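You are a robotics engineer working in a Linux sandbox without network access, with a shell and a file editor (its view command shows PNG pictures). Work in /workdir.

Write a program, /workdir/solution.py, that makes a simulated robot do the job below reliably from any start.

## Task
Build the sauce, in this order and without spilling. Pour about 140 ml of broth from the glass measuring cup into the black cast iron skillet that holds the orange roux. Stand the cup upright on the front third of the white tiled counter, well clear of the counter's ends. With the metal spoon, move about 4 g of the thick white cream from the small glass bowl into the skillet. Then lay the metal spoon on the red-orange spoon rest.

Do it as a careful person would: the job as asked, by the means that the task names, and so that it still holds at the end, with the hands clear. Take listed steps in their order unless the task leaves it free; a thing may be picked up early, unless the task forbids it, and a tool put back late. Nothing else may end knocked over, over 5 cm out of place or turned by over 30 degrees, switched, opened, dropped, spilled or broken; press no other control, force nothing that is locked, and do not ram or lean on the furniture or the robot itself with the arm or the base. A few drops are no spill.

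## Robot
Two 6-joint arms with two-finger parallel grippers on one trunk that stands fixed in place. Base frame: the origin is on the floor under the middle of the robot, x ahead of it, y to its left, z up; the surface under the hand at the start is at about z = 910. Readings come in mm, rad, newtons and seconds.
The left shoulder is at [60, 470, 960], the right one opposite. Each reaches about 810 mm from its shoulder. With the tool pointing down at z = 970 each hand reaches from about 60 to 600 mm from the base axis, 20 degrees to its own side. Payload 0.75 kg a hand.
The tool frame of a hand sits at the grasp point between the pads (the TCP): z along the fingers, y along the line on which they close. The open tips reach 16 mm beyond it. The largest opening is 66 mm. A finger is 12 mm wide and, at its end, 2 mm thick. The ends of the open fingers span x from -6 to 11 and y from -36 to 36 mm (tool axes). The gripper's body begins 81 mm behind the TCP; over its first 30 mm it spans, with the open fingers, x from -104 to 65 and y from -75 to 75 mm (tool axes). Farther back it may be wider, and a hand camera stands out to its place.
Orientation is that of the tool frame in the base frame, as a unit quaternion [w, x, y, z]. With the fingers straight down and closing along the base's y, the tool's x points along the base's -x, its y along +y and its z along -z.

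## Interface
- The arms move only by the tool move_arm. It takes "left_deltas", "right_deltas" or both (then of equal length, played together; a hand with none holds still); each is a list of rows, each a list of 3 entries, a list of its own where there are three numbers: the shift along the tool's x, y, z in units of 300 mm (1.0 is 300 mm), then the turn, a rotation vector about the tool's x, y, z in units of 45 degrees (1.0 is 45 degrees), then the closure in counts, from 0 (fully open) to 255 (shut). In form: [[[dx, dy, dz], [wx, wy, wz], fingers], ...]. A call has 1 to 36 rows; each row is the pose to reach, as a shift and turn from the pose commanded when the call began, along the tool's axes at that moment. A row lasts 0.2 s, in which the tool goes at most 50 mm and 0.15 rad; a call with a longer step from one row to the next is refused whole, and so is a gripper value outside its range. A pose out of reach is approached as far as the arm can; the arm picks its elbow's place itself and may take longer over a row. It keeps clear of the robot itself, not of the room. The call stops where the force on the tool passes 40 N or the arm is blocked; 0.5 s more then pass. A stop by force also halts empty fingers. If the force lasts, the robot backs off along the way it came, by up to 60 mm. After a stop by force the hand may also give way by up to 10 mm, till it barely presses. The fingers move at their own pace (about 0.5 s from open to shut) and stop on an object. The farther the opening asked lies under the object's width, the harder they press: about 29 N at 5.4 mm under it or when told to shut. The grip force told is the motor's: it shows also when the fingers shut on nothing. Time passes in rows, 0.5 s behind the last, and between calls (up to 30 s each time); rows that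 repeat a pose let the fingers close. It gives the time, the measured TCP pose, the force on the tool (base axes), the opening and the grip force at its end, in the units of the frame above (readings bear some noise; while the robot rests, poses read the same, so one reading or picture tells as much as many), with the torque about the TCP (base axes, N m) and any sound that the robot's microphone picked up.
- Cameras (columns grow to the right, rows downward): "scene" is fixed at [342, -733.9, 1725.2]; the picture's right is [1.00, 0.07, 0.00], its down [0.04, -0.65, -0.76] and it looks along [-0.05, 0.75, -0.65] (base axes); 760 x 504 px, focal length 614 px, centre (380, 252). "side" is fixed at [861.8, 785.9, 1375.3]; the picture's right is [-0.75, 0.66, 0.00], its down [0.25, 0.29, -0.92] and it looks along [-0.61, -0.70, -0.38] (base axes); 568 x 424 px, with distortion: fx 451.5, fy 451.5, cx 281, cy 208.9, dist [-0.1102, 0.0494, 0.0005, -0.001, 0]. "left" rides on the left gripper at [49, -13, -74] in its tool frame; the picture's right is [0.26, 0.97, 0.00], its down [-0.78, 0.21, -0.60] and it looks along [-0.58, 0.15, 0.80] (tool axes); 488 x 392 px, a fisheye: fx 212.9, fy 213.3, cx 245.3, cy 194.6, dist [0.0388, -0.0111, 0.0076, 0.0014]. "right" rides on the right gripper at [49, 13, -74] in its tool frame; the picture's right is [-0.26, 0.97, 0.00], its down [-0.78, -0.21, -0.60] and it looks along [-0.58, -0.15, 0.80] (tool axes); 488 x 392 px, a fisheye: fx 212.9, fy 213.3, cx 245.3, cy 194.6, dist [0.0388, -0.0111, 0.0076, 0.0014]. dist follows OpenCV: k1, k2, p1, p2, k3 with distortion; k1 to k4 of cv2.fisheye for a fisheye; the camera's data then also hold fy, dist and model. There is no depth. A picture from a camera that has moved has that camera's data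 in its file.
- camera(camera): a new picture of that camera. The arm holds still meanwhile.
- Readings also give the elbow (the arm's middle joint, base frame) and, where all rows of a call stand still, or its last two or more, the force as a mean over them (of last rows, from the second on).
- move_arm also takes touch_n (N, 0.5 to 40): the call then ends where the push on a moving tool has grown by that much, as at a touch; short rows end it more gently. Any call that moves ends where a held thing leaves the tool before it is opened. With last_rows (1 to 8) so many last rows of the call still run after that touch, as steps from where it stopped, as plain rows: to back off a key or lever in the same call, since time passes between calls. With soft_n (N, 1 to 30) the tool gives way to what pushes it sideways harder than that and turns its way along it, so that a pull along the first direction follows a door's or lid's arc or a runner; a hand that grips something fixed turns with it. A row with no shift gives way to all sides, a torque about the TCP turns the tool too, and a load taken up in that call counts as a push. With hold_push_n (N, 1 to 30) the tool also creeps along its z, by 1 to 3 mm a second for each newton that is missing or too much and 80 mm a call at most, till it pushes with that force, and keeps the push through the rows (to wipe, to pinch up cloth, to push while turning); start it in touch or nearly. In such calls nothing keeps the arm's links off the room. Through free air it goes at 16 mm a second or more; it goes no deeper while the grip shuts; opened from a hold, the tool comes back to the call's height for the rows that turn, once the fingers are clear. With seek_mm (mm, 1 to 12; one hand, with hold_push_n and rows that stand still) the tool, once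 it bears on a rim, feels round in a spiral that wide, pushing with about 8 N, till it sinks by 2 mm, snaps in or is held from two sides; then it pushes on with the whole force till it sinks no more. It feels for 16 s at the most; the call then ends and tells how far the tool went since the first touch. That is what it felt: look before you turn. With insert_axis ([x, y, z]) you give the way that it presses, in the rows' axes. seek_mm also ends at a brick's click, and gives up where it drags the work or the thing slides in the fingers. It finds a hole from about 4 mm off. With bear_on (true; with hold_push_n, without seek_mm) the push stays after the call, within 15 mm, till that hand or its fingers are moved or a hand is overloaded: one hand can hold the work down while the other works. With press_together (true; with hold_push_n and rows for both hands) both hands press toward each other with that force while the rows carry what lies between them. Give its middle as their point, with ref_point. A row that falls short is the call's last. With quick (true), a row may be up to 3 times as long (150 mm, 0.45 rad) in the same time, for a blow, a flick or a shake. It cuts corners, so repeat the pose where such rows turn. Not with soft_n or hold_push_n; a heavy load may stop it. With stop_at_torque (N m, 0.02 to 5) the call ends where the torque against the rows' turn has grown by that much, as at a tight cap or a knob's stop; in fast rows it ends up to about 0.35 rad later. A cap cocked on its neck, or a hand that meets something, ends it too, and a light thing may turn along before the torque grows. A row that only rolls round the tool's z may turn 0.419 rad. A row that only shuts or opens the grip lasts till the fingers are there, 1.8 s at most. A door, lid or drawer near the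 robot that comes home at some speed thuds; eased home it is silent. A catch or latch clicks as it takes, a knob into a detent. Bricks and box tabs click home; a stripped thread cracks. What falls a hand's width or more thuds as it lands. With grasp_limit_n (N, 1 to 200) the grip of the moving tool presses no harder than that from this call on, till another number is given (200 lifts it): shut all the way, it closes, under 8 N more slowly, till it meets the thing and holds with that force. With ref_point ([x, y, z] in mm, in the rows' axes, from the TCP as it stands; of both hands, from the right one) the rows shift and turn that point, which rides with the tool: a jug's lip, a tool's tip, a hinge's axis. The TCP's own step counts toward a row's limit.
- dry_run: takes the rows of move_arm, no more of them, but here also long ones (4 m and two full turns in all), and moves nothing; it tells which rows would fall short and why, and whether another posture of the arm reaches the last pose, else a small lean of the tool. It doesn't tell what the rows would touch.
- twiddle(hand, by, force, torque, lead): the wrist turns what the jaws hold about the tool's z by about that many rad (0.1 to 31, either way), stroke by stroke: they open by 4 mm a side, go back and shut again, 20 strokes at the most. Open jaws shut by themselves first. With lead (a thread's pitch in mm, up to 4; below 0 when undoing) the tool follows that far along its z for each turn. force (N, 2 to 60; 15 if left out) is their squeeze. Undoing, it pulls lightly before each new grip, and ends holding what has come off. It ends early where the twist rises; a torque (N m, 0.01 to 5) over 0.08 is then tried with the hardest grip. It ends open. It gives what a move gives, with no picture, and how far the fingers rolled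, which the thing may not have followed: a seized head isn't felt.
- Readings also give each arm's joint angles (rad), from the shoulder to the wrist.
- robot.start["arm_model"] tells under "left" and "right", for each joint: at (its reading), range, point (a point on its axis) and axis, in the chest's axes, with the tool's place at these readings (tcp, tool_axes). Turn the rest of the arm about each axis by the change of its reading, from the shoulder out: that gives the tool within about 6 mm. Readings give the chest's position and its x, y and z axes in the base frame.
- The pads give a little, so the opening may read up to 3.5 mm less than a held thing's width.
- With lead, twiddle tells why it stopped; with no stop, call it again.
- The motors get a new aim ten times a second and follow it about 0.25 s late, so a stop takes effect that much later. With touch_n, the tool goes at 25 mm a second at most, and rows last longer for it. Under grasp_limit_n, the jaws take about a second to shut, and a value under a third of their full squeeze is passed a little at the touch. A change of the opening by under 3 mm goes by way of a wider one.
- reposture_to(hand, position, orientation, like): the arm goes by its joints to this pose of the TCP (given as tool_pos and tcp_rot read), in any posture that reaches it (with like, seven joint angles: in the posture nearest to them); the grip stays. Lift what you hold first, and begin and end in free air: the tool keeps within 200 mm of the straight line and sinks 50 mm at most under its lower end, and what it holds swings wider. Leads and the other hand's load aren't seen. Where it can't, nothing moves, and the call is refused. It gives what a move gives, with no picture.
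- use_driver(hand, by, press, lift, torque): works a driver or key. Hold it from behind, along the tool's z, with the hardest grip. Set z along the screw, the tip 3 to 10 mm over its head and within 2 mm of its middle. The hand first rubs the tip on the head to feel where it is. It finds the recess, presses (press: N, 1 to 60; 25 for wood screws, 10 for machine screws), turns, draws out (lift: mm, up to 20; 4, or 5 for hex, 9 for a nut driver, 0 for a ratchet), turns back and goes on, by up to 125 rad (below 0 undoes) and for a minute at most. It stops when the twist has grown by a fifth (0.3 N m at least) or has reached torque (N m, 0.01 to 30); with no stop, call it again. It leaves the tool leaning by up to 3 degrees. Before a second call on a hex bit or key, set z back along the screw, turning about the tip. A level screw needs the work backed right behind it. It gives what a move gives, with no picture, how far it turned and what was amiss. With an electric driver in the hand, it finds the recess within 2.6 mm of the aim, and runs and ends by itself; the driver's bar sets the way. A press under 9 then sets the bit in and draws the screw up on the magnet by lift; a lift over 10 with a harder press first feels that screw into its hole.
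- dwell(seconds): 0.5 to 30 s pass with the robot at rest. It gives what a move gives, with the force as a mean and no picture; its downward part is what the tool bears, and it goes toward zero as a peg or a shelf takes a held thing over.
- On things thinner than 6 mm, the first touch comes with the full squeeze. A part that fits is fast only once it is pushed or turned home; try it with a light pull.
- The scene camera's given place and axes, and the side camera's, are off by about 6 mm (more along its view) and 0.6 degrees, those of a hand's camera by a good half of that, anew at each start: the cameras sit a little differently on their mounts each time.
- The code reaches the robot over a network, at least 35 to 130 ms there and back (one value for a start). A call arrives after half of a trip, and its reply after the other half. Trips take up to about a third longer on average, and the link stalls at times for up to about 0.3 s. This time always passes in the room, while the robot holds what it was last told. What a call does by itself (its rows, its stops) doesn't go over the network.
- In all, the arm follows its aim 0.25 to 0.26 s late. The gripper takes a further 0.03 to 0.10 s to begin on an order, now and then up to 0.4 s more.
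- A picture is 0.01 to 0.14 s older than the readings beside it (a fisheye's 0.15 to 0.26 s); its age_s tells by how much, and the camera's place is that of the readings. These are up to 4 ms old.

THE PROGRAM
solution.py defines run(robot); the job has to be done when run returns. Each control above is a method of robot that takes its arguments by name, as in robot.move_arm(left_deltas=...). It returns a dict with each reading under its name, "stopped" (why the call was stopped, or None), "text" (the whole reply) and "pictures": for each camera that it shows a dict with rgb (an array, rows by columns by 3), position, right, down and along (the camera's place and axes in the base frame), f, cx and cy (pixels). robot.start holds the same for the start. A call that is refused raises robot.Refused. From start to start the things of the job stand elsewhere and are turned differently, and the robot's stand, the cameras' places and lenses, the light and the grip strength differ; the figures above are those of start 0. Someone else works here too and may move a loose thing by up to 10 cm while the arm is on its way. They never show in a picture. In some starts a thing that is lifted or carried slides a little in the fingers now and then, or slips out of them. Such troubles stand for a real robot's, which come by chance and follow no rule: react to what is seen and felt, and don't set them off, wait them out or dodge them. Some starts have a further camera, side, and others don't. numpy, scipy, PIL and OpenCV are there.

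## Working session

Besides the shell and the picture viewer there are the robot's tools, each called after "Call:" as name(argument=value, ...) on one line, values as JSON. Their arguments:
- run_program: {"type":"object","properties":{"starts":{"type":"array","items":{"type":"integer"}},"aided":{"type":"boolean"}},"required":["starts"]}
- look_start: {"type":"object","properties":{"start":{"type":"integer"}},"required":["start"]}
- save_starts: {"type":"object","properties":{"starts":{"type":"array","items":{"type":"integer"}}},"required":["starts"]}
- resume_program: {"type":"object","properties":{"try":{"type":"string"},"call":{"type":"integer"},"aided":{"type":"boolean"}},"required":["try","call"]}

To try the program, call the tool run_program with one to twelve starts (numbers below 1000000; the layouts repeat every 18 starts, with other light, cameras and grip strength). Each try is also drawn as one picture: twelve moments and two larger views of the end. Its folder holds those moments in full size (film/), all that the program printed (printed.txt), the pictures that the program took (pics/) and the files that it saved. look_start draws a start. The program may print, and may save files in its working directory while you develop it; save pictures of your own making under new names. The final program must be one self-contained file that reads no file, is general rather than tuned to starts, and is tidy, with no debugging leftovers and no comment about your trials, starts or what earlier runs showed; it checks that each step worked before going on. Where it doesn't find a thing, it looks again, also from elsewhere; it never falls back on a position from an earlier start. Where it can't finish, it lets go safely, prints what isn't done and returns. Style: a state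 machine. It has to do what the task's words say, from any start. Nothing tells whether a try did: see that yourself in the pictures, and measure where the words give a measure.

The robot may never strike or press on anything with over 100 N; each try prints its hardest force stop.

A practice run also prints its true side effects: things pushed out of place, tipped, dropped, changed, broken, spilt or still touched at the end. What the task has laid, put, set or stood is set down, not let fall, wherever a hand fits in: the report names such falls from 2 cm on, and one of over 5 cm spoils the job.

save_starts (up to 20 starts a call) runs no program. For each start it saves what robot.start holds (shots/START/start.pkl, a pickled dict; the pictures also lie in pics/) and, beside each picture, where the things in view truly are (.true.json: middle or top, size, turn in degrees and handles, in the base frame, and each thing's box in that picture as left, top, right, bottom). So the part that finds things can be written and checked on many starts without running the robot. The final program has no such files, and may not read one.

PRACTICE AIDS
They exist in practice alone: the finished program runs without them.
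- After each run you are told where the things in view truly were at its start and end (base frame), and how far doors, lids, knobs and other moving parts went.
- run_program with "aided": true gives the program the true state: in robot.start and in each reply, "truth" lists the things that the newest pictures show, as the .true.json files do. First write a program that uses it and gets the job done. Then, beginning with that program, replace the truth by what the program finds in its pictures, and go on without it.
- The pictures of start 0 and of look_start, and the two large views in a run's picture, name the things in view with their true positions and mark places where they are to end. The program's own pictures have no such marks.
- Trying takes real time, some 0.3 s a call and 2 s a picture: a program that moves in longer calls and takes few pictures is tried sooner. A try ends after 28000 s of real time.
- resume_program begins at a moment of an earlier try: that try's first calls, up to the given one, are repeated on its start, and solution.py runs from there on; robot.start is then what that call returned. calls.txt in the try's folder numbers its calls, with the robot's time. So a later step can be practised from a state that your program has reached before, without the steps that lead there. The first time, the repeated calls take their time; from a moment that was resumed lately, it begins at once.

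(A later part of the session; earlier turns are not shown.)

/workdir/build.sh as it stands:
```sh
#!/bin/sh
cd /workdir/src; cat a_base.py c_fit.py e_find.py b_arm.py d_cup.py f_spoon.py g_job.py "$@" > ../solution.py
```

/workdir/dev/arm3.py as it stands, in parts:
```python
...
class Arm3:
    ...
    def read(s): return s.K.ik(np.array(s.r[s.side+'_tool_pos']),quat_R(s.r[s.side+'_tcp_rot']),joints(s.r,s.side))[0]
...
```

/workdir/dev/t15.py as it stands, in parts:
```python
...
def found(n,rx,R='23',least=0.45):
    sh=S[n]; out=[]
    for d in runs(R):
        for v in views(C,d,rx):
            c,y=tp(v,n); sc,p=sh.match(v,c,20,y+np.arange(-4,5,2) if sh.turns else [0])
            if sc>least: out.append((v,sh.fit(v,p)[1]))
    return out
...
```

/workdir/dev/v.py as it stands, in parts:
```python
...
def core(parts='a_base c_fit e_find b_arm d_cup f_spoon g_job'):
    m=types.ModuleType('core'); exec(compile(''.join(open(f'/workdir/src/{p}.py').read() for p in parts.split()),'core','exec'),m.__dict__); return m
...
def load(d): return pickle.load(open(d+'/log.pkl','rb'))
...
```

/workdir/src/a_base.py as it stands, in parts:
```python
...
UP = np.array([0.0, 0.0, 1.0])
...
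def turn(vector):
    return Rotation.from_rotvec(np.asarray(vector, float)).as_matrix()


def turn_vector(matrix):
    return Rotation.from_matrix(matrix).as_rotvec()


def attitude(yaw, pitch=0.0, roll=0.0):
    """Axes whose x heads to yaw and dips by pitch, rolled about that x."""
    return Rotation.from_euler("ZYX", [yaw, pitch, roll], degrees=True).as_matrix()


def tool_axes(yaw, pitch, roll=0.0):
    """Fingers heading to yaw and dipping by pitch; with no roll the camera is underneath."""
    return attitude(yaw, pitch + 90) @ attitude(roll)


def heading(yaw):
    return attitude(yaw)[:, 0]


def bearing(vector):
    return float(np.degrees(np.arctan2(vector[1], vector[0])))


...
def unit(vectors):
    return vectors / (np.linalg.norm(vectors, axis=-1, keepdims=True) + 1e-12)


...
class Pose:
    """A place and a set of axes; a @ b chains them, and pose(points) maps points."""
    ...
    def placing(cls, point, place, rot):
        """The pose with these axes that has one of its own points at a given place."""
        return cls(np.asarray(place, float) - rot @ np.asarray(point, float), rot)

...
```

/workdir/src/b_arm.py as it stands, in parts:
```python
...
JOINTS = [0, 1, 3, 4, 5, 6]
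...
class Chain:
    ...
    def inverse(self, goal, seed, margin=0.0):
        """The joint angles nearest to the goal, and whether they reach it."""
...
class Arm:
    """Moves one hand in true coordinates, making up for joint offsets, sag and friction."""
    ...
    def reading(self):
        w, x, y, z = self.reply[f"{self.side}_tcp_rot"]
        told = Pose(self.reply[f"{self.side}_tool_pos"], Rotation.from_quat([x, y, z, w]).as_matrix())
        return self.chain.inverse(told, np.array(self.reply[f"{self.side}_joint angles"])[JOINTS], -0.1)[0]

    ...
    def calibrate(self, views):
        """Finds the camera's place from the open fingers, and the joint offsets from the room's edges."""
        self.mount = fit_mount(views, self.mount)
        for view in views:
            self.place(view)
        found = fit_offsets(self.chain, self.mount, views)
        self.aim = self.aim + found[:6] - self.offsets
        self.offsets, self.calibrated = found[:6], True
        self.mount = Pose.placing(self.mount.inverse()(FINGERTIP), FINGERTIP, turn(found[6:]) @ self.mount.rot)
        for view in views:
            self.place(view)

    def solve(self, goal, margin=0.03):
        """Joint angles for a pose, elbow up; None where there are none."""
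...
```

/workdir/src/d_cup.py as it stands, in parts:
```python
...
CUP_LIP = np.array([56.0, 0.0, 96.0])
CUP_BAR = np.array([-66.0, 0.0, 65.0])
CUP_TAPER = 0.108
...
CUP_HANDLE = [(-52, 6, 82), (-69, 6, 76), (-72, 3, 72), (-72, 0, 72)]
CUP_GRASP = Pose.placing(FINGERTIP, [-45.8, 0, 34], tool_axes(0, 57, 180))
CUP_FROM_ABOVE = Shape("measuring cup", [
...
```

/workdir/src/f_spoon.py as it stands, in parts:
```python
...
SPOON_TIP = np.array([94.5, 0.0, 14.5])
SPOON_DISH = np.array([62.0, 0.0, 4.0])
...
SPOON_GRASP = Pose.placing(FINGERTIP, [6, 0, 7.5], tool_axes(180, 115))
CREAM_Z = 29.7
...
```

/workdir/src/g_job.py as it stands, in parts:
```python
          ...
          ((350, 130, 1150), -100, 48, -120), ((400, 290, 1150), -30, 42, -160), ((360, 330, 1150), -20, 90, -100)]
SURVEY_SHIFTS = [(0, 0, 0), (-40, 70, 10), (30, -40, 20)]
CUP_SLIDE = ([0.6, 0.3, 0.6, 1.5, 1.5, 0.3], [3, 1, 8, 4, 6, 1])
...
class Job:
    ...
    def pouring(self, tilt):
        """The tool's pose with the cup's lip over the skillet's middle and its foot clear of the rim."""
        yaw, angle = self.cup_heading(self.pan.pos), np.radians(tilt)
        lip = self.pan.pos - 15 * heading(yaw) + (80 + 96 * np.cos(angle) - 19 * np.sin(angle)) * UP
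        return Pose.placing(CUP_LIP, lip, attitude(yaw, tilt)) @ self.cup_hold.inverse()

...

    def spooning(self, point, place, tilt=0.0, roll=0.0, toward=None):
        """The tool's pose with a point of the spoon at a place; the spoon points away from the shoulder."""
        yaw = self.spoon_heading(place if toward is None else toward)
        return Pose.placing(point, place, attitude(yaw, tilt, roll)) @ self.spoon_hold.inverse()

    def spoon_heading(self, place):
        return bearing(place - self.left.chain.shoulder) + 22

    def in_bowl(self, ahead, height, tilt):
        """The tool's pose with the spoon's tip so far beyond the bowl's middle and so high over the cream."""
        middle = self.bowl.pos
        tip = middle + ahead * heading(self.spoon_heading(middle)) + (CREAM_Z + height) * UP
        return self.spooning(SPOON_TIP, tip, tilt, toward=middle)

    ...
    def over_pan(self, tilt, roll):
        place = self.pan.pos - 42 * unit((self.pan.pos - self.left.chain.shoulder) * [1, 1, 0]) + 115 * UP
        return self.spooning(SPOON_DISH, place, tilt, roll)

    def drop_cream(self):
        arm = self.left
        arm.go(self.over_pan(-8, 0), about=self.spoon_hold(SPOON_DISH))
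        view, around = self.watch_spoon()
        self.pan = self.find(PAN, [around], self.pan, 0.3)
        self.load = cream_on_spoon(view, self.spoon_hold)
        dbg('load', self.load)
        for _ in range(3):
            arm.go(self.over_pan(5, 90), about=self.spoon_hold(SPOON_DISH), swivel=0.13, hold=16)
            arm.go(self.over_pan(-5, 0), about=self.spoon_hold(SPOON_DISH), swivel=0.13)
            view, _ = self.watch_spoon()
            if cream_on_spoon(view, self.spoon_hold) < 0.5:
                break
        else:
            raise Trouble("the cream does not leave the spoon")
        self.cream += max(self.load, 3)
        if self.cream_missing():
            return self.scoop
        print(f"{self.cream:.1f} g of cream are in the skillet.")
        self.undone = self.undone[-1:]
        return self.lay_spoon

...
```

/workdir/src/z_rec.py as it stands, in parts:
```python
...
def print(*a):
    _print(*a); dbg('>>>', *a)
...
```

```bash
cd /workdir/dev; cat > t21.py <<'E'
from v import *
C=core()
class R: pass
r=R(); r.start=pickle.load(open('/workdir/shots/0/start.pkl','rb'))
arm=C.Arm(r,'right'); hold=C.CUP_GRASP.inverse()
for pan in ((362,62),(412,62),(412,-138),(362,12)):
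  pan=np.r_[pan,910.]
  for short in (15,50):
    print(pan,short)
    for rel in (-60,-45,-30,-15,15,30,45,60):
        yaw=C.bearing(pan-arm.chain.shoulder)+rel
        def P(tilt):
            a=np.radians(tilt); lip=pan-short*C.heading(yaw)+(80+96*np.cos(a)-19*np.sin(a))*C.UP
            return C.Pose.placing(C.CUP_LIP,lip,C.attitude(yaw,tilt))@hold.inverse()
        Q=[arm.solve(P(t)) for t in (0,30,44,50)]
        print('  ',rel,[None if q is None else np.round(q[[2,3,4,5]],2).tolist() for q in Q])
E
python t21.py
```

```text
[362.  62. 910.] 15
   -60 [[0.71, -0.57, 1.64, -1.77], None, None, None]
   -45 [[1.19, -0.54, 1.32, -1.91], [0.29, -0.05, 2.04, -2.17], None, None]
   -30 [[1.47, -0.47, 1.07, -2.18], [0.78, -0.03, 1.81, -2.47], None, None]
   -15 [[1.64, -0.29, 0.89, -2.59], [0.94, -0.02, 1.74, -2.8], None, None]
   15 [[1.64, 0.29, 0.89, 2.59], [0.94, 0.02, 1.74, 2.8], None, None]
   30 [[1.47, 0.47, 1.07, 2.18], [0.78, 0.03, 1.81, 2.47], None, None]
   45 [[1.19, 0.54, 1.32, 1.91], [0.29, 0.05, 2.04, 2.17], None, None]
   60 [[0.71, 0.57, 1.64, 1.77], None, None, None]
[362.  62. 910.] 50
   -60 [[0.74, -0.58, 1.66, -1.7], None, None, None]
   -45 [[1.27, -0.56, 1.33, -1.84], [0.66, -0.05, 1.88, -2.11], None, None]
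   -30 [[1.58, -0.5, 1.08, -2.1], [0.99, -0.04, 1.73, -2.42], [0.5, 0.14, 2.14, -2.42], None]
   -15 [[1.76, -0.32, 0.88, -2.53], [1.15, -0.02, 1.67, -2.77], [0.72, 0.07, 2.08, -2.78], None]
   15 [[1.76, 0.32, 0.88, 2.53], [1.15, 0.02, 1.67, 2.77], [0.72, -0.07, 2.08, 2.78], None]
   30 [[1.58, 0.5, 1.08, 2.1], [0.99, 0.04, 1.73, 2.42], [0.5, -0.14, 2.14, 2.42], None]
   45 [[1.27, 0.56, 1.33, 1.84], [0.66, 0.05, 1.88, 2.1], None, None]
   60 [[0.74, 0.58, 1.66, 1.7], None, None, None]
[412.  62. 910.] 15
   -60 [None, None, None, None]
   -45 [[1.03, -0.53, 1.36, -1.96], None, None, None]
   -30 [[1.35, -0.45, 1.1, -2.22], [0.41, -0.04, 1.97, -2.49], None, None]
   -15 [[1.52, -0.28, 0.91, -2.62], [0.71, -0.02, 1.83, -2.81], None, None]
   15 [[1.52, 0.28, 0.91, 2.62], [0.71, 0.02, 1.83, 2.81], None, None]
   30 [[1.35, 0.45, 1.1, 2.22], [0.41, 0.04, 1.97, 2.48], None, None]
   45 [[1.03, 0.53, 1.36, 1.96], None, None, None]
   60 [None, None, None, None]
[412.  62. 910.] 50
   -60 [[0.31, -0.6, 1.82, -1.84], None, None, None]
   -45 [[1.12, -0.55, 1.36, -1.89], None, None, None]
   -30 [[1.47, -0.48, 1.09, -2.14], [0.79, -0.04, 1.81, -2.44], None, None]
   -15 [[1.66, -0.31, 0.89, -2.56], [0.99, -0.02, 1.72, -2.78], None, None]
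   15 [[1.66, 0.31, 0.89, 2.56], [0.99, 0.02, 1.72, 2.78], None, None]
   30 [[1.47, 0.48, 1.09, 2.14], [0.79, 0.04, 1.81, 2.43], None, None]
   45 [[1.13, 0.55, 1.36, 1.88], None, None, None]
   60 [[0.32, 0.6, 1.82, 1.83], None, None, None]
[ 412. -138.  910.] 15
   -60 [[1.49, -0.58, 1.46, -1.51], [1.19, -0.05, 1.69, -1.79], [1.06, 0.19, 1.82, -1.87], [1.01, 0.29, 1.88, -1.89]]
   -45 [[1.75, -0.58, 1.25, -1.71], [1.38, -0.05, 1.63, -2.08], [1.19, 0.16, 1.83, -2.16], [1.11, 0.25, 1.92, -2.18]]
   -30 [[1.95, -0.53, 1.05, -2.02], [1.51, -0.04, 1.59, -2.41], [1.28, 0.12, 1.85, -2.48], [1.18, 0.18, 1.96, -2.49]]
   -15 [[2.08, -0.35, 0.87, -2.48], [1.59, -0.02, 1.56, -2.77], [1.34, 0.06, 1.86, -2.8], [1.23, 0.1, 1.99, -2.81]]
   15 [[2.08, 0.35, 0.87, 2.48], [1.59, 0.02, 1.56, 2.76], [1.34, -0.06, 1.86, 2.8], [1.23, -0.1, 1.99, 2.81]]
   30 [[1.95, 0.53, 1.05, 2.01], [1.51, 0.04, 1.59, 2.41], [1.28, -0.12, 1.85, 2.47], [1.18, -0.18, 1.96, 2.49]]
   45 [[1.75, 0.58, 1.25, 1.71], [1.38, 0.05, 1.63, 2.08], [1.19, -0.16, 1.83, 2.16], [1.11, -0.25, 1.92, 2.18]]
   60 [[1.49, 0.58, 1.46, 1.51], [1.19, 0.05, 1.69, 1.79], [1.06, -0.19, 1.82, 1.86], [1.01, -0.29, 1.88, 1.89]]
[ 412. -138.  910.] 50
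   -60 [[1.48, -0.58, 1.51, -1.44], [1.22, -0.05, 1.69, -1.71], [1.12, 0.19, 1.79, -1.79], [1.09, 0.29, 1.84, -1.82]]
   -45 [[1.78, -0.59, 1.3, -1.63], [1.45, -0.05, 1.62, -2.0], [1.29, 0.17, 1.79, -2.1], [1.23, 0.25, 1.87, -2.12]]
   -30 [[2.02, -0.55, 1.1, -1.92], [1.61, -0.04, 1.57, -2.34], [1.41, 0.13, 1.81, -2.42], [1.33, 0.19, 1.91, -2.44]]
   -15 [[2.17, -0.38, 0.92, -2.4], [1.71, -0.02, 1.56, -2.72], [1.48, 0.07, 1.83, -2.77], [1.39, 0.1, 1.95, -2.79]]
   15 [[2.17, 0.38, 0.92, 2.4], [1.71, 0.02, 1.56, 2.72], [1.48, -0.07, 1.83, 2.77], [1.39, -0.1, 1.95, 2.78]]
   30 [[2.02, 0.55, 1.1, 1.92], [1.61, 0.04, 1.57, 2.34], [1.41, -0.13, 1.81, 2.42], [1.33, -0.19, 1.91, 2.44]]
   45 [[1.78, 0.59, 1.3, 1.63], [1.45, 0.05, 1.62, 2.0], [1.29, -0.17, 1.79, 2.1], [1.23, -0.25, 1.87, 2.12]]
   60 [[1.48, 0.58, 1.51, 1.44], [1.22, 0.05, 1.69, 1.71], [1.12, -0.19, 1.79, 1.79], [1.09, -0.29, 1.84, 1.82]]
[362.  12. 910.] 15
   -60 [[1.06, -0.57, 1.54, -1.66], [0.47, -0.06, 1.97, -1.86], None, None]
   -45 [[1.41, -0.56, 1.27, -1.84], [0.89, -0.05, 1.78, -2.14], [0.45, 0.18, 2.13, -2.14], None]
   -30 [[1.66, -0.49, 1.05, -2.13], [1.1, -0.03, 1.69, -2.45], [0.7, 0.13, 2.06, -2.47], None]
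   -15 [[1.8, -0.31, 0.86, -2.56], [1.21, -0.02, 1.65, -2.79], [0.81, 0.07, 2.04, -2.8], None]
   15 [[1.8, 0.31, 0.86, 2.56], [1.21, 0.02, 1.65, 2.79], [0.81, -0.07, 2.04, 2.8], None]
   30 [[1.66, 0.49, 1.04, 2.13], [1.1, 0.03, 1.69, 2.45], [0.7, -0.13, 2.06, 2.47], None]
   45 [[1.41, 0.56, 1.27, 1.84], [0.89, 0.05, 1.78, 2.14], [0.45, -0.18, 2.12, 2.14], None]
   60 [[1.06, 0.57, 1.54, 1.66], [0.47, 0.06, 1.97, 1.86], None, None]
[362.  12. 910.] 50
   -60 [[1.07, -0.58, 1.57, -1.6], [0.6, -0.06, 1.92, -1.79], None, None]
   -45 [[1.47, -0.57, 1.3, -1.76], [1.02, -0.05, 1.74, -2.07], [0.73, 0.17, 1.99, -2.1], [0.57, 0.28, 2.12, -2.08]]
   -30 [[1.75, -0.52, 1.06, -2.04], [1.25, -0.04, 1.65, -2.4], [0.95, 0.13, 1.95, -2.44], [0.79, 0.2, 2.09, -2.43]]
   -15 [[1.92, -0.34, 0.87, -2.49], [1.37, -0.02, 1.6, -2.76], [1.06, 0.07, 1.95, -2.79], [0.9, 0.11, 2.1, -2.78]]
   15 [[1.92, 0.34, 0.87, 2.49], [1.37, 0.02, 1.6, 2.76], [1.06, -0.07, 1.95, 2.78], [0.9, -0.11, 2.1, 2.78]]
   30 [[1.75, 0.52, 1.06, 2.04], [1.25, 0.04, 1.65, 2.4], [0.95, -0.13, 1.95, 2.44], [0.79, -0.2, 2.09, 2.43]]
   45 [[1.47, 0.57, 1.3, 1.76], [1.02, 0.05, 1.74, 2.07], [0.73, -0.17, 1.99, 2.1], [0.57, -0.28, 2.12, 2.08]]
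   60 [[1.07, 0.58, 1.57, 1.6], [0.6, 0.06, 1.92, 1.79], None, None]
```

```bash
cd /workdir/dev; cat > t21.py <<'E'
from v import *
C=core()
class R: pass
r=R(); r.start=pickle.load(open('/workdir/shots/0/start.pkl','rb'))
arm=C.Arm(r,'right'); arm.chain.high[4]=3
for pan in ((412,62),(362,62)):
  pan=np.r_[pan,910.]
  for gp in (57,52,47):
   hold=C.Pose.placing(C.FINGERTIP, [-45.8, 0, 34], C.tool_axes(0, gp, 180)).inverse()
   for short in (45,65):
    for h in (80,68):
        rel=13
        yaw=C.bearing(pan-arm.chain.shoulder)+rel
        def P(tilt):
            a=np.radians(tilt); lip=pan-short*C.heading(yaw)+(h+96*np.cos(a)-19*np.sin(a))*C.UP
            return C.Pose.placing(C.CUP_LIP,lip,C.attitude(yaw,tilt))@hold.inverse()
        Q=[arm.solve(P(t)) for t in (40,43,46,49)]
        print(pan[:2],gp,short,h,[None if q is None else np.round(q[[2,4,5]],2).tolist() for q in Q])
E
python t21.py; python - <<'E'
import json,glob,pickle,numpy as np
T={}
for f in glob.glob('/workdir/shots/12/pics/*.true.json'):
    for t in json.load(open(f))['things']: T[t['name']]=t
for k in('cast iron skillet','measuring cup'): print(T[k])
for f in glob.glob('/workdir/runs/*/cal.pkl'):
    print(f,{h:np.round(np.degrees(o[0]),1).tolist() for h,o in pickle.load(open(f,'rb')).items()})
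E
```

```text
[412.  62.] 57 45 80 [[0.55, 2.08, 2.83], None, None, None]
[412.  62.] 57 45 68 [[0.66, 2.01, 2.84], [0.47, 2.15, 2.83], None, None]
[412.  62.] 57 65 80 [[0.78, 1.99, 2.82], [0.65, 2.09, 2.82], [0.46, 2.22, 2.81], None]
[412.  62.] 57 65 68 [[0.85, 1.93, 2.83], [0.73, 2.03, 2.83], [0.59, 2.14, 2.82], [0.35, 2.3, 2.8]]
[412.  62.] 52 45 80 [[0.76, 1.91, 2.84], [0.61, 2.03, 2.84], [0.38, 2.19, 2.83], None]
[412.  62.] 52 45 68 [[0.83, 1.86, 2.84], [0.71, 1.96, 2.84], [0.54, 2.09, 2.83], None]
[412.  62.] 52 65 80 [[0.92, 1.85, 2.82], [0.82, 1.94, 2.83], [0.69, 2.04, 2.82], [0.52, 2.17, 2.82]]
[412.  62.] 52 65 68 [[0.98, 1.8, 2.82], [0.89, 1.89, 2.83], [0.77, 1.99, 2.83], [0.64, 2.09, 2.82]]
[412.  62.] 47 45 80 [[0.92, 1.76, 2.83], [0.8, 1.86, 2.84], [0.67, 1.97, 2.84], [0.47, 2.11, 2.83]]
[412.  62.] 47 45 68 [[0.98, 1.72, 2.83], [0.87, 1.81, 2.84], [0.75, 1.91, 2.84], [0.6, 2.03, 2.84]]
[412.  62.] 47 65 80 [[1.05, 1.72, 2.82], [0.96, 1.81, 2.82], [0.85, 1.9, 2.83], [0.73, 2.0, 2.83]]
[412.  62.] 47 65 68 [[1.11, 1.67, 2.82], [1.02, 1.76, 2.82], [0.92, 1.85, 2.83], [0.81, 1.94, 2.83]]
[362.  62.] 57 45 80 [[0.84, 1.96, 2.83], [0.72, 2.06, 2.83], [0.58, 2.17, 2.83], [0.32, 2.34, 2.81]]
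[362.  62.] 57 45 68 [[0.91, 1.91, 2.84], [0.8, 2.0, 2.84], [0.68, 2.1, 2.83], [0.51, 2.23, 2.82]]
[362.  62.] 57 65 80 [[0.99, 1.9, 2.82], [0.9, 1.99, 2.82], [0.8, 2.08, 2.82], [0.68, 2.18, 2.81]]
[362.  62.] 57 65 68 [[1.04, 1.86, 2.83], [0.96, 1.94, 2.83], [0.87, 2.03, 2.83], [0.76, 2.12, 2.82]]
[362.  62.] 52 45 80 [[0.97, 1.83, 2.83], [0.88, 1.92, 2.83], [0.76, 2.01, 2.83], [0.63, 2.12, 2.83]]
[362.  62.] 52 45 68 [[1.03, 1.78, 2.83], [0.94, 1.87, 2.84], [0.84, 1.96, 2.84], [0.72, 2.06, 2.83]]
[362.  62.] 52 65 80 [[1.1, 1.79, 2.82], [1.02, 1.87, 2.82], [0.93, 1.95, 2.82], [0.83, 2.04, 2.82]]
[362.  62.] 52 65 68 [[1.15, 1.74, 2.82], [1.07, 1.82, 2.82], [0.99, 1.9, 2.83], [0.89, 1.99, 2.83]]
[362.  62.] 47 45 80 [[1.1, 1.7, 2.82], [1.01, 1.79, 2.83], [0.91, 1.88, 2.83], [0.8, 1.97, 2.84]]
[362.  62.] 47 45 68 [[1.15, 1.66, 2.82], [1.06, 1.74, 2.83], [0.97, 1.83, 2.84], [0.87, 1.92, 2.84]]
[362.  62.] 47 65 80 [[1.2, 1.67, 2.81], [1.13, 1.75, 2.82], [1.04, 1.83, 2.82], [0.95, 1.91, 2.82]]
[362.  62.] 47 65 68 [[1.25, 1.63, 2.81], [1.18, 1.7, 2.82], [1.1, 1.78, 2.82], [1.01, 1.87, 2.83]]
{'name': 'cast iron skillet', 'centre': [365.0, 15.0, 935.0], 'size': [386.0, 254.0, 50.0], 'yaw': -135.0, 'tilt': 0, 'foot_top_z': [910.0, 960.0], 'handles': [[272.0, -78.0, 951.0]], 'box': [-8, 10, 137, 167]}
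{'name': 'measuring cup', 'centre': [420.0, -160.0, 959.0], 'size': [128.0, 99.0, 97.0], 'yaw': -135.0, 'tilt': 0, 'foot_top_z': [910.0, 1007.0], 'handles': [[379.0, -201.0, 965.0]], 'box': [-6, 95, 20, 147]}
/workdir/runs/023_start0/cal.pkl {'left': [1.4, -0.2, -0.2, -4.9, -2.8, 0.9], 'right': [0.4, -0.0, -0.0, 0.4, 2.2, -1.5]}
/workdir/runs/023_start16/cal.pkl {'left': [-1.4, -0.3, -0.3, 4.0, -1.6, 1.8], 'right': [-0.2, -0.0, -0.0, 3.0, 0.4, -1.1]}
/workdir/runs/023_start8/cal.pkl {'left': [0.4, -0.2, -0.2, -1.5, 0.7, 0.4], 'right': [-0.1, -0.1, -0.1, 0.4, 1.2, 3.0]}
/workdir/runs/023_start2/cal.pkl {'left': [-0.8, -0.1, -0.1, 5.3, -0.4, 1.7], 'right': [-0.4, 0.1, 0.1, 0.3, -1.7, 1.7]}
```

```bash
cd /workdir; ls runs/023_start0 runs/023_start0/film; python dev/v.py 23:2 'r:' 4 0.75
```

```text
runs/023_start0:
cal.pkl
calls.txt
film
film.png
log.pkl
pics
printed.txt
solution.py

runs/023_start0/film:
00_0s.png
01_14s.png
02_26s.png
03_40s.png
04_53s.png
05_65s.png
06_71s.png
07_82s.png
08_93s.png
09_110s.png
10_125s.png
11_133s.png
```

View /workdir/dev/m1.png

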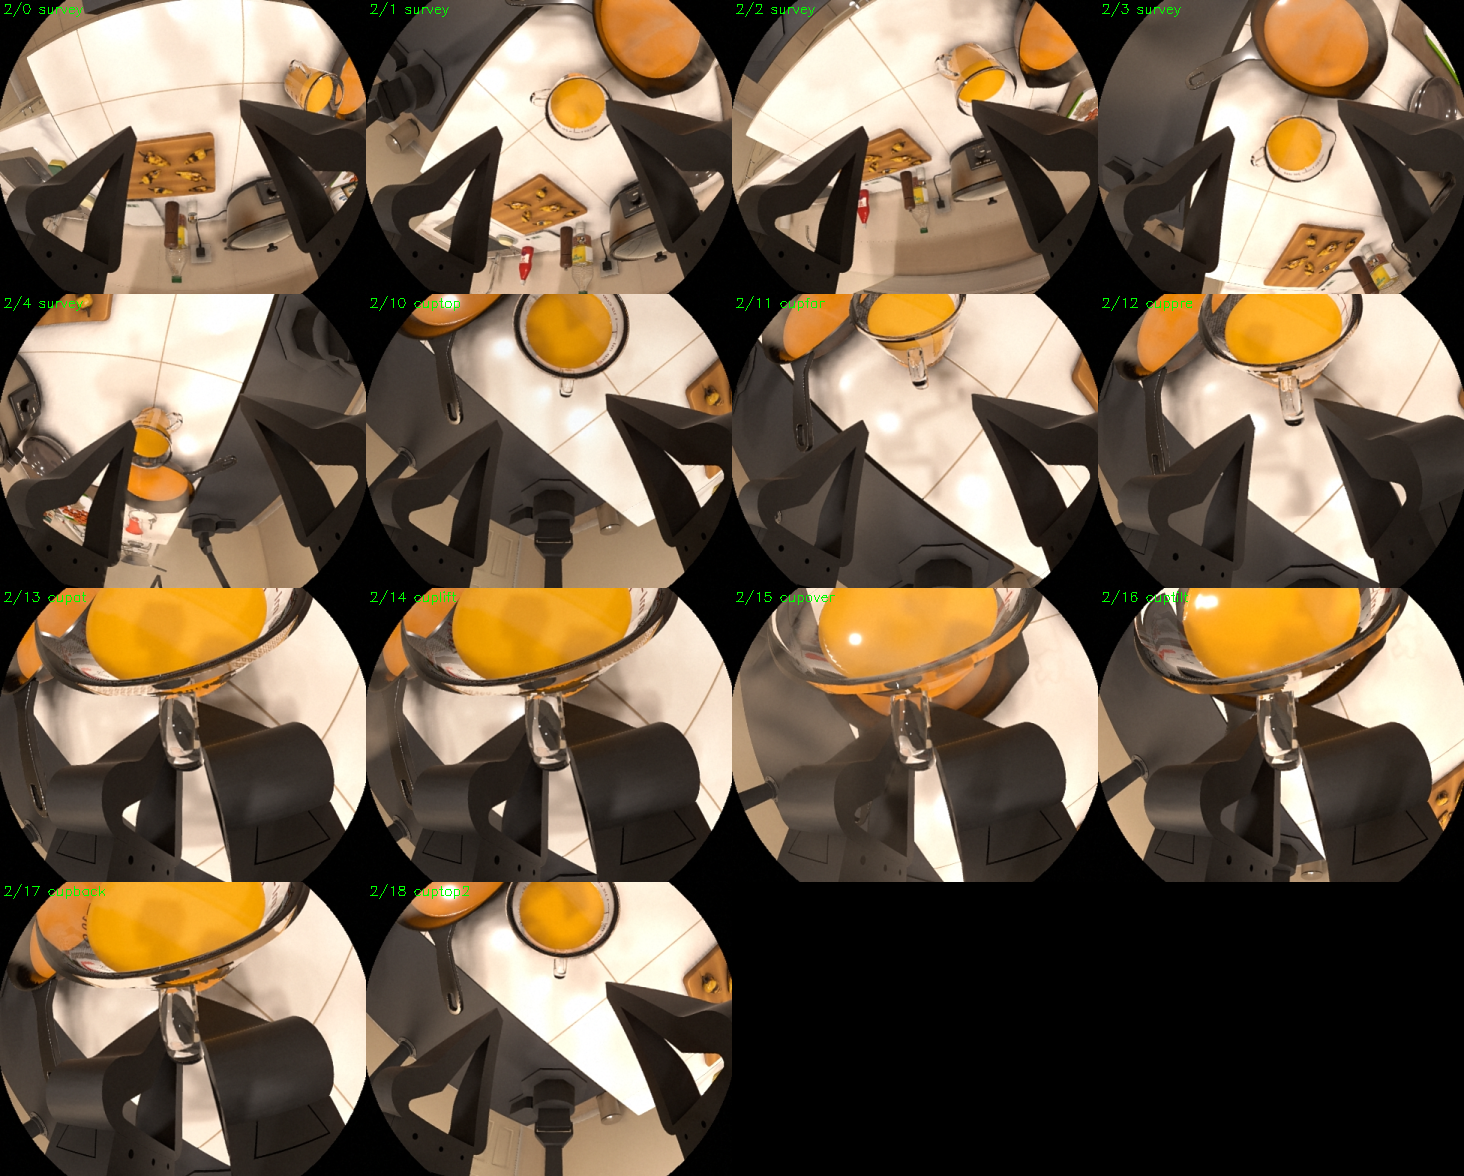

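```bash
cd /workdir/dev; cat > t21.py <<'E'
from v import *
C=core()
class R: pass
r=R(); r.start=pickle.load(open('/workdir/shots/0/start.pkl','rb'))
arm=C.Arm(r,'left'); hold=C.SPOON_GRASP.inverse()
for pan in ((412,-138),(362,-138),(362,62)):
  pan=np.r_[pan,910.]
  for short,h in ((42,115),(60,105)):
   print(pan,short,h)
   for rel in (15,22,35,50):
        place=pan-short*C.unit((pan-arm.chain.shoulder)*[1,1,0])+h*C.UP
        yaw=C.bearing(place-arm.chain.shoulder)+rel
        def P(tilt,roll): return C.Pose.placing(C.SPOON_DISH,place,C.attitude(yaw,tilt,roll))@hold.inverse()
        Q=[arm.solve(P(*t)) for t in ((-8,0),(5,45),(5,90),(5,-45),(5,-90))]
        print('  ',rel,[None if q is None else np.round(q[[2,3,4,5]],2).tolist() for q in Q])
E
python t21.py
```

```text
[ 412. -138.  910.] 42 115
   15 [[1.09, -0.22, 1.03, -2.72], None, None, None, [1.43, -1.43, -1.21, -0.41]]
   22 [[1.03, -0.31, 1.1, -2.55], None, None, [1.2, 0.71, 0.98, -2.95], [1.56, -1.31, -1.08, -0.5]]
   35 [[0.82, -0.42, 1.29, -2.3], None, None, [1.3, 0.55, 0.77, -2.65], [1.72, -1.02, -0.86, -0.71]]
   50 [None, None, None, [1.32, 0.18, 0.62, -2.12], [1.81, -0.49, -0.65, -1.1]]
[ 412. -138.  910.] 60 105
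   15 [[1.24, -0.24, 0.96, -2.7], None, None, None, [1.53, -1.41, -1.23, -0.48]]
   22 [[1.18, -0.32, 1.03, -2.52], None, None, [1.33, 0.75, 0.93, -3.02], [1.65, -1.29, -1.11, -0.56]]
   35 [[1.01, -0.44, 1.2, -2.25], None, None, [1.42, 0.59, 0.71, -2.71], [1.81, -0.98, -0.89, -0.77]]
   50 [[0.63, -0.52, 1.49, -2.04], None, None, [1.44, 0.2, 0.56, -2.13], None]
[ 362. -138.  910.] 42 115
   15 [[1.24, -0.23, 0.98, -2.7], None, None, None, [1.55, -1.42, -1.23, -0.46]]
   22 [[1.19, -0.32, 1.04, -2.53], None, None, [1.33, 0.74, 0.95, -3.0], [1.67, -1.3, -1.11, -0.55]]
   35 [[1.02, -0.44, 1.21, -2.25], None, None, [1.43, 0.58, 0.73, -2.69], [1.83, -0.99, -0.89, -0.75]]
   50 [[0.65, -0.52, 1.5, -2.05], None, None, [1.44, 0.19, 0.58, -2.13], [1.91, -0.47, -0.69, -1.13]]
[ 362. -138.  910.] 60 105
   15 [[1.37, -0.25, 0.92, -2.68], [0.72, -0.83, 1.68, -2.87], [0.83, -1.48, 1.8, -3.01], None, [1.65, -1.4, -1.26, -0.53]]
   22 [[1.32, -0.34, 0.98, -2.49], None, None, None, [1.76, -1.28, -1.14, -0.61]]
   35 [[1.17, -0.45, 1.15, -2.21], None, None, [1.54, 0.62, 0.68, -2.75], [1.92, -0.96, -0.93, -0.81]]
   50 [[0.88, -0.53, 1.4, -1.98], None, None, [1.56, 0.21, 0.52, -2.15], None]
[362.  62. 910.] 42 115
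   15 [[1.98, -0.3, 0.83, -2.58], [1.62, -0.81, 1.55, -2.55], [1.7, -1.32, 1.86, -2.59], [1.99, 0.88, 1.03, 2.92], [2.23, -1.46, -1.41, -0.71]]
   22 [[1.94, -0.41, 0.9, -2.36], [1.51, -0.79, 1.66, -2.49], [1.55, -1.28, 1.97, -2.63], None, [2.33, -1.33, -1.3, -0.76]]
   35 [[1.84, -0.53, 1.04, -2.03], [1.27, -0.73, 1.86, -2.39], None, [2.11, 0.71, 0.65, -2.88], [2.48, -1.0, -1.08, -0.9]]
   50 [[1.68, -0.58, 1.24, -1.75], [0.94, -0.69, 2.11, -2.3], None, [2.12, 0.19, 0.45, -2.13], None]
[362.  62. 910.] 60 105
   15 [[2.06, -0.32, 0.8, -2.55], [1.71, -0.81, 1.52, -2.5], [1.78, -1.29, 1.87, -2.53], [2.07, 0.9, 1.03, 2.87], [2.3, -1.48, -1.44, -0.76]]
   22 [[2.02, -0.43, 0.87, -2.32], [1.61, -0.78, 1.63, -2.44], [1.64, -1.24, 1.97, -2.57], [2.12, 0.88, 0.89, 3.0], [2.4, -1.34, -1.33, -0.81]]
   35 [[1.93, -0.54, 1.02, -1.99], [1.39, -0.72, 1.82, -2.34], [1.36, -1.19, 2.16, -2.64], [2.19, 0.74, 0.63, -2.92], [2.55, -1.0, -1.12, -0.94]]
   50 [[1.78, -0.59, 1.21, -1.7], [1.1, -0.65, 2.05, -2.23], None, [2.2, 0.2, 0.42, -2.13], None]
```

```bash
cd /workdir/dev; cat > t21.py <<'E'
from v import *
C=core()
class R: pass
r=R(); r.start=pickle.load(open('/workdir/shots/0/start.pkl','rb'))
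arm=C.Arm(r,'left'); hold=C.SPOON_GRASP.inverse()
for short,h in ((45,112),(60,112)):
 for rel0,rel1,tilt,roll in ((18,-10,5,85),(18,-30,5,85),(18,-10,20,85),(18,-30,20,85),(18,-30,-10,85),(18,-45,20,85),(18,-45,5,85),(30,60,5,-85),(30,80,5,-85),(30,80,20,-85)):
  out=[]
  for pan in ((412,-138),(412,-170),(362,62)):
    pan=np.r_[pan,910.]
    place=pan-short*C.unit((pan-arm.chain.shoulder)*[1,1,0])+h*C.UP
    yaw=C.bearing(place-arm.chain.shoulder)
    def P(rel,tilt,roll): return C.Pose.placing(C.SPOON_DISH,place,C.attitude(yaw+rel,tilt,roll))@hold.inverse()
    a,b=P(rel0,-8,0),P(rel1,tilt,roll); q=arm.solve(a); Q=[q]; tw=C.turn_vector(a.rot.T@b.rot); ab=hold(C.SPOON_DISH)
    ok=q is not None
    for t in np.linspace(0,1,16):
        if not ok: break
        q,ok=arm.chain.inverse(C.Pose.placing(ab,place,a.rot@C.turn(tw*t)),q); Q.append(q)
    if ok: Q=np.array(Q); out.append(f"q3>{Q[:,2].min():.2f} q5 {Q[:,4].min():.2f}..{Q[:,4].max():.2f} q6>{Q[:,5].min():.2f} step {np.abs(np.diff(Q,axis=0)).max():.2f}")
    else: out.append('fail')
  print(short,rel0,rel1,tilt,roll,out)
E
python t21.py
```

```text
45 18 -10 5 85 ['q3>1.07 q5 1.04..1.28 q6>-2.82 step 0.09', 'q3>0.84 q5 1.12..1.26 q6>-2.90 step 0.09', 'q3>1.97 q5 0.85..1.44 q6>-2.48 step 0.11']
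45 18 -30 5 85 ['q3>1.10 q5 0.88..1.04 q6>-2.70 step 0.12', 'q3>0.89 q5 0.86..1.12 q6>-2.77 step 0.12', 'q3>1.98 q5 0.85..1.09 q6>-2.47 step 0.11']
45 18 -10 20 85 ['fail', 'fail', 'q3>1.92 q5 0.85..1.42 q6>-2.87 step 0.09']
45 18 -30 20 85 ['fail', 'fail', 'q3>1.98 q5 0.85..1.02 q6>-2.83 step 0.09']
45 18 -30 -10 85 ['q3>1.10 q5 0.87..1.04 q6>-2.64 step 0.13', 'q3>0.89 q5 0.87..1.12 q6>-2.68 step 0.13', 'q3>1.98 q5 0.84..1.24 q6>-2.47 step 0.13']
45 18 -45 20 85 ['q3>1.10 q5 0.52..1.04 q6>-2.95 step 0.16', 'q3>0.89 q5 0.50..1.12 q6>-3.04 step 0.16', 'q3>1.98 q5 0.66..0.85 q6>-2.67 step 0.15']
45 18 -45 5 85 ['q3>1.10 q5 0.61..1.04 q6>-2.71 step 0.17', 'q3>0.89 q5 0.58..1.12 q6>-2.77 step 0.18', 'q3>1.98 q5 0.75..0.85 q6>-2.47 step 0.16']
45 30 60 5 -85 ['fail', 'fail', 'q3>1.90 q5 -0.68..0.98 q6>-2.13 step 0.26']
45 30 80 5 -85 ['q3>0.95 q5 0.31..1.19 q6>-2.38 step 0.41', 'q3>0.68 q5 0.32..1.29 q6>-2.43 step 0.40', 'q3>1.90 q5 0.39..0.98 q6>-2.13 step 0.36']
45 30 80 20 -85 ['q3>0.95 q5 0.29..1.19 q6>-2.38 step 0.40', 'q3>0.68 q5 0.30..1.29 q6>-2.43 step 0.38', 'q3>1.90 q5 0.35..0.98 q6>-2.13 step 0.37']
60 18 -10 5 85 ['q3>1.17 q5 1.01..1.29 q6>-2.78 step 0.09', 'q3>0.97 q5 1.08..1.27 q6>-2.85 step 0.09', 'q3>2.01 q5 0.85..1.46 q6>-2.46 step 0.11']
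60 18 -30 5 85 ['q3>1.20 q5 0.88..1.01 q6>-2.67 step 0.12', 'q3>1.01 q5 0.87..1.08 q6>-2.73 step 0.12', 'q3>2.03 q5 0.85..1.11 q6>-2.46 step 0.11']
60 18 -10 20 85 ['fail', 'fail', 'q3>1.97 q5 0.85..1.43 q6>-2.86 step 0.09']
60 18 -30 20 85 ['q3>1.20 q5 0.87..1.02 q6>-3.04 step 0.11', 'fail', 'q3>2.03 q5 0.85..1.04 q6>-2.83 step 0.09']
60 18 -30 -10 85 ['q3>1.20 q5 0.86..1.01 q6>-2.63 step 0.13', 'q3>1.01 q5 0.87..1.08 q6>-2.66 step 0.13', 'q3>2.03 q5 0.85..1.26 q6>-2.46 step 0.13']
60 18 -45 20 85 ['q3>1.20 q5 0.53..1.01 q6>-2.91 step 0.16', 'q3>1.01 q5 0.51..1.08 q6>-2.99 step 0.16', 'q3>2.03 q5 0.66..0.85 q6>-2.68 step 0.15']
60 18 -45 5 85 ['q3>1.20 q5 0.62..1.01 q6>-2.68 step 0.17', 'q3>1.01 q5 0.59..1.08 q6>-2.73 step 0.18', 'q3>2.03 q5 0.76..0.85 q6>-2.46 step 0.16']
60 30 60 5 -85 ['fail', 'fail', 'q3>1.95 q5 -0.68..0.98 q6>-2.12 step 0.47']
60 30 80 5 -85 ['q3>1.06 q5 0.31..1.15 q6>-2.35 step 0.41', 'q3>0.84 q5 0.31..1.23 q6>-2.40 step 0.40', 'q3>1.95 q5 0.40..0.98 q6>-2.12 step 0.35']
60 30 80 20 -85 ['q3>1.06 q5 0.29..1.15 q6>-2.35 step 0.39', 'q3>0.84 q5 0.30..1.23 q6>-2.40 step 0.39', 'q3>1.95 q5 0.37..0.98 q6>-2.12 step 0.36']
```

```bash
cd /workdir/src; python - <<'E'
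import re
def sub(f,a,b,n=1):
    s=open(f).read(); assert s.count(a)>=1,(f,a); open(f,'w').write(s.replace(a,b))
sub('d_cup.py','tool_axes(0, 57, 180)','tool_axes(0, 51, 180)')
sub('d_cup.py','CUP_BAR = np.array([-66.0, 0.0, 65.0])','CUP_BAR = np.array([-66.0, 0.0, 59.0])')
sub('b_arm.py','[JOINTS], -0.1)[0]','[JOINTS], -0.3)[0]')
sub('b_arm.py','''        self.aim = self.aim + found[:6] - self.offsets
''','''        self.aim = self.aim + found[:6]
        self.chain.low, self.chain.high = self.chain.low + found[:6], self.chain.high + found[:6]
''')
sub('g_job.py','(30, -40, 20)]','(10, -25, -20)]')
sub('g_job.py','''lip = self.pan.pos - 15 * heading(yaw) + (80 + 96''','''lip = self.pan.pos - 58 * heading(yaw) + (70 + 96''')
sub('g_job.py','''the cup's lip over the skillet's middle and''','''the cup's lip over the skillet and''')
sub('g_job.py','''        place = self.pan.pos - 42 * unit((self.pan.pos - self.left.chain.shoulder) * [1, 1, 0]) + 115 * UP
        return self.spooning(SPOON_DISH, place, tilt, roll)''','''        place = self.pan.pos - 42 * unit((self.pan.pos - self.left.chain.shoulder) * [1, 1, 0]) + 115 * UP
        return self.spooning(SPOON_DISH, place, self.spoon_heading(place) - 0.4 * roll, tilt, roll)''')
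sub('g_job.py','''    def spooning(self, point, place, tilt=0.0, roll=0.0, toward=None):
        """The tool's pose with a point of the spoon at a place; the spoon points away from the shoulder."""
        yaw = self.spoon_heading(place if toward is None else toward)
''','''    def spooning(self, point, place, yaw, tilt, roll=0.0):
        """The tool's pose with a point of the spoon at a place."""
''')
sub('g_job.py','''        middle = self.bowl.pos
        tip = middle + ahead * heading(self.spoon_heading(middle)) + (CREAM_Z + height) * UP
        return self.spooning(SPOON_TIP, tip, tilt, toward=middle)''','''        yaw = self.spoon_heading(self.bowl.pos)
        return self.spooning(SPOON_TIP, self.bowl.pos + ahead * heading(yaw) + (CREAM_Z + height) * UP, yaw, tilt)''')
sub('g_job.py','self.over_pan(5, 90)','self.over_pan(0, 90)')
E
cd ..; ./build.sh z_rec.py; cd dev; python fake2.py 2>&1 | grep -v 'poured, and\|are in the\|is built'
```

```text
0 time 158.4 calls 106 pics 38 min q4 0.86 0.86 max 2.44 2.43
1 time 149.8 calls 103 pics 38 min q4 0.86 0.86 max 2.38 2.43
2 time 157.8 calls 104 pics 38 min q4 0.86 0.86 max 2.25 2.32
3 time 151.2 calls 103 pics 38 min q4 0.86 0.86 max 2.28 2.4
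4 time 151.4 calls 103 pics 38 min q4 0.86 0.86 max 2.47 2.43
5 time 150.8 calls 102 pics 38 min q4 0.86 0.85 max 2.09 2.6
6 time 147.4 calls 100 pics 38 min q4 0.86 0.86 max 2.44 2.52
7 time 158.4 calls 106 pics 38 min q4 0.86 0.86 max 2.44 2.43
8 time 158.6 calls 106 pics 38 min q4 0.86 0.86 max 2.49 2.43
9 time 159.8 calls 105 pics 38 min q4 0.86 0.86 max 2.25 2.32
10 time 153.0 calls 105 pics 38 min q4 0.86 0.86 max 1.96 2.4
11 time 158.2 calls 106 pics 38 min q4 0.86 0.86 max 2.42 2.32
12 time 158.6 calls 107 pics 38 min q4 0.86 0.83 max 2.26 2.21
13 time 158.4 calls 106 pics 38 min q4 0.86 0.86 max 2.29 2.31
14 time 162.0 calls 107 pics 38 min q4 0.86 0.86 max 2.29 2.31
15 time 150.0 calls 103 pics 38 min q4 0.86 0.86 max 2.24 2.43
16 time 149.6 calls 100 pics 38 min q4 0.86 0.85 max 2.18 2.53
17 time 151.0 calls 102 pics 38 min q4 0.86 0.45 max 2.5 2.6
```

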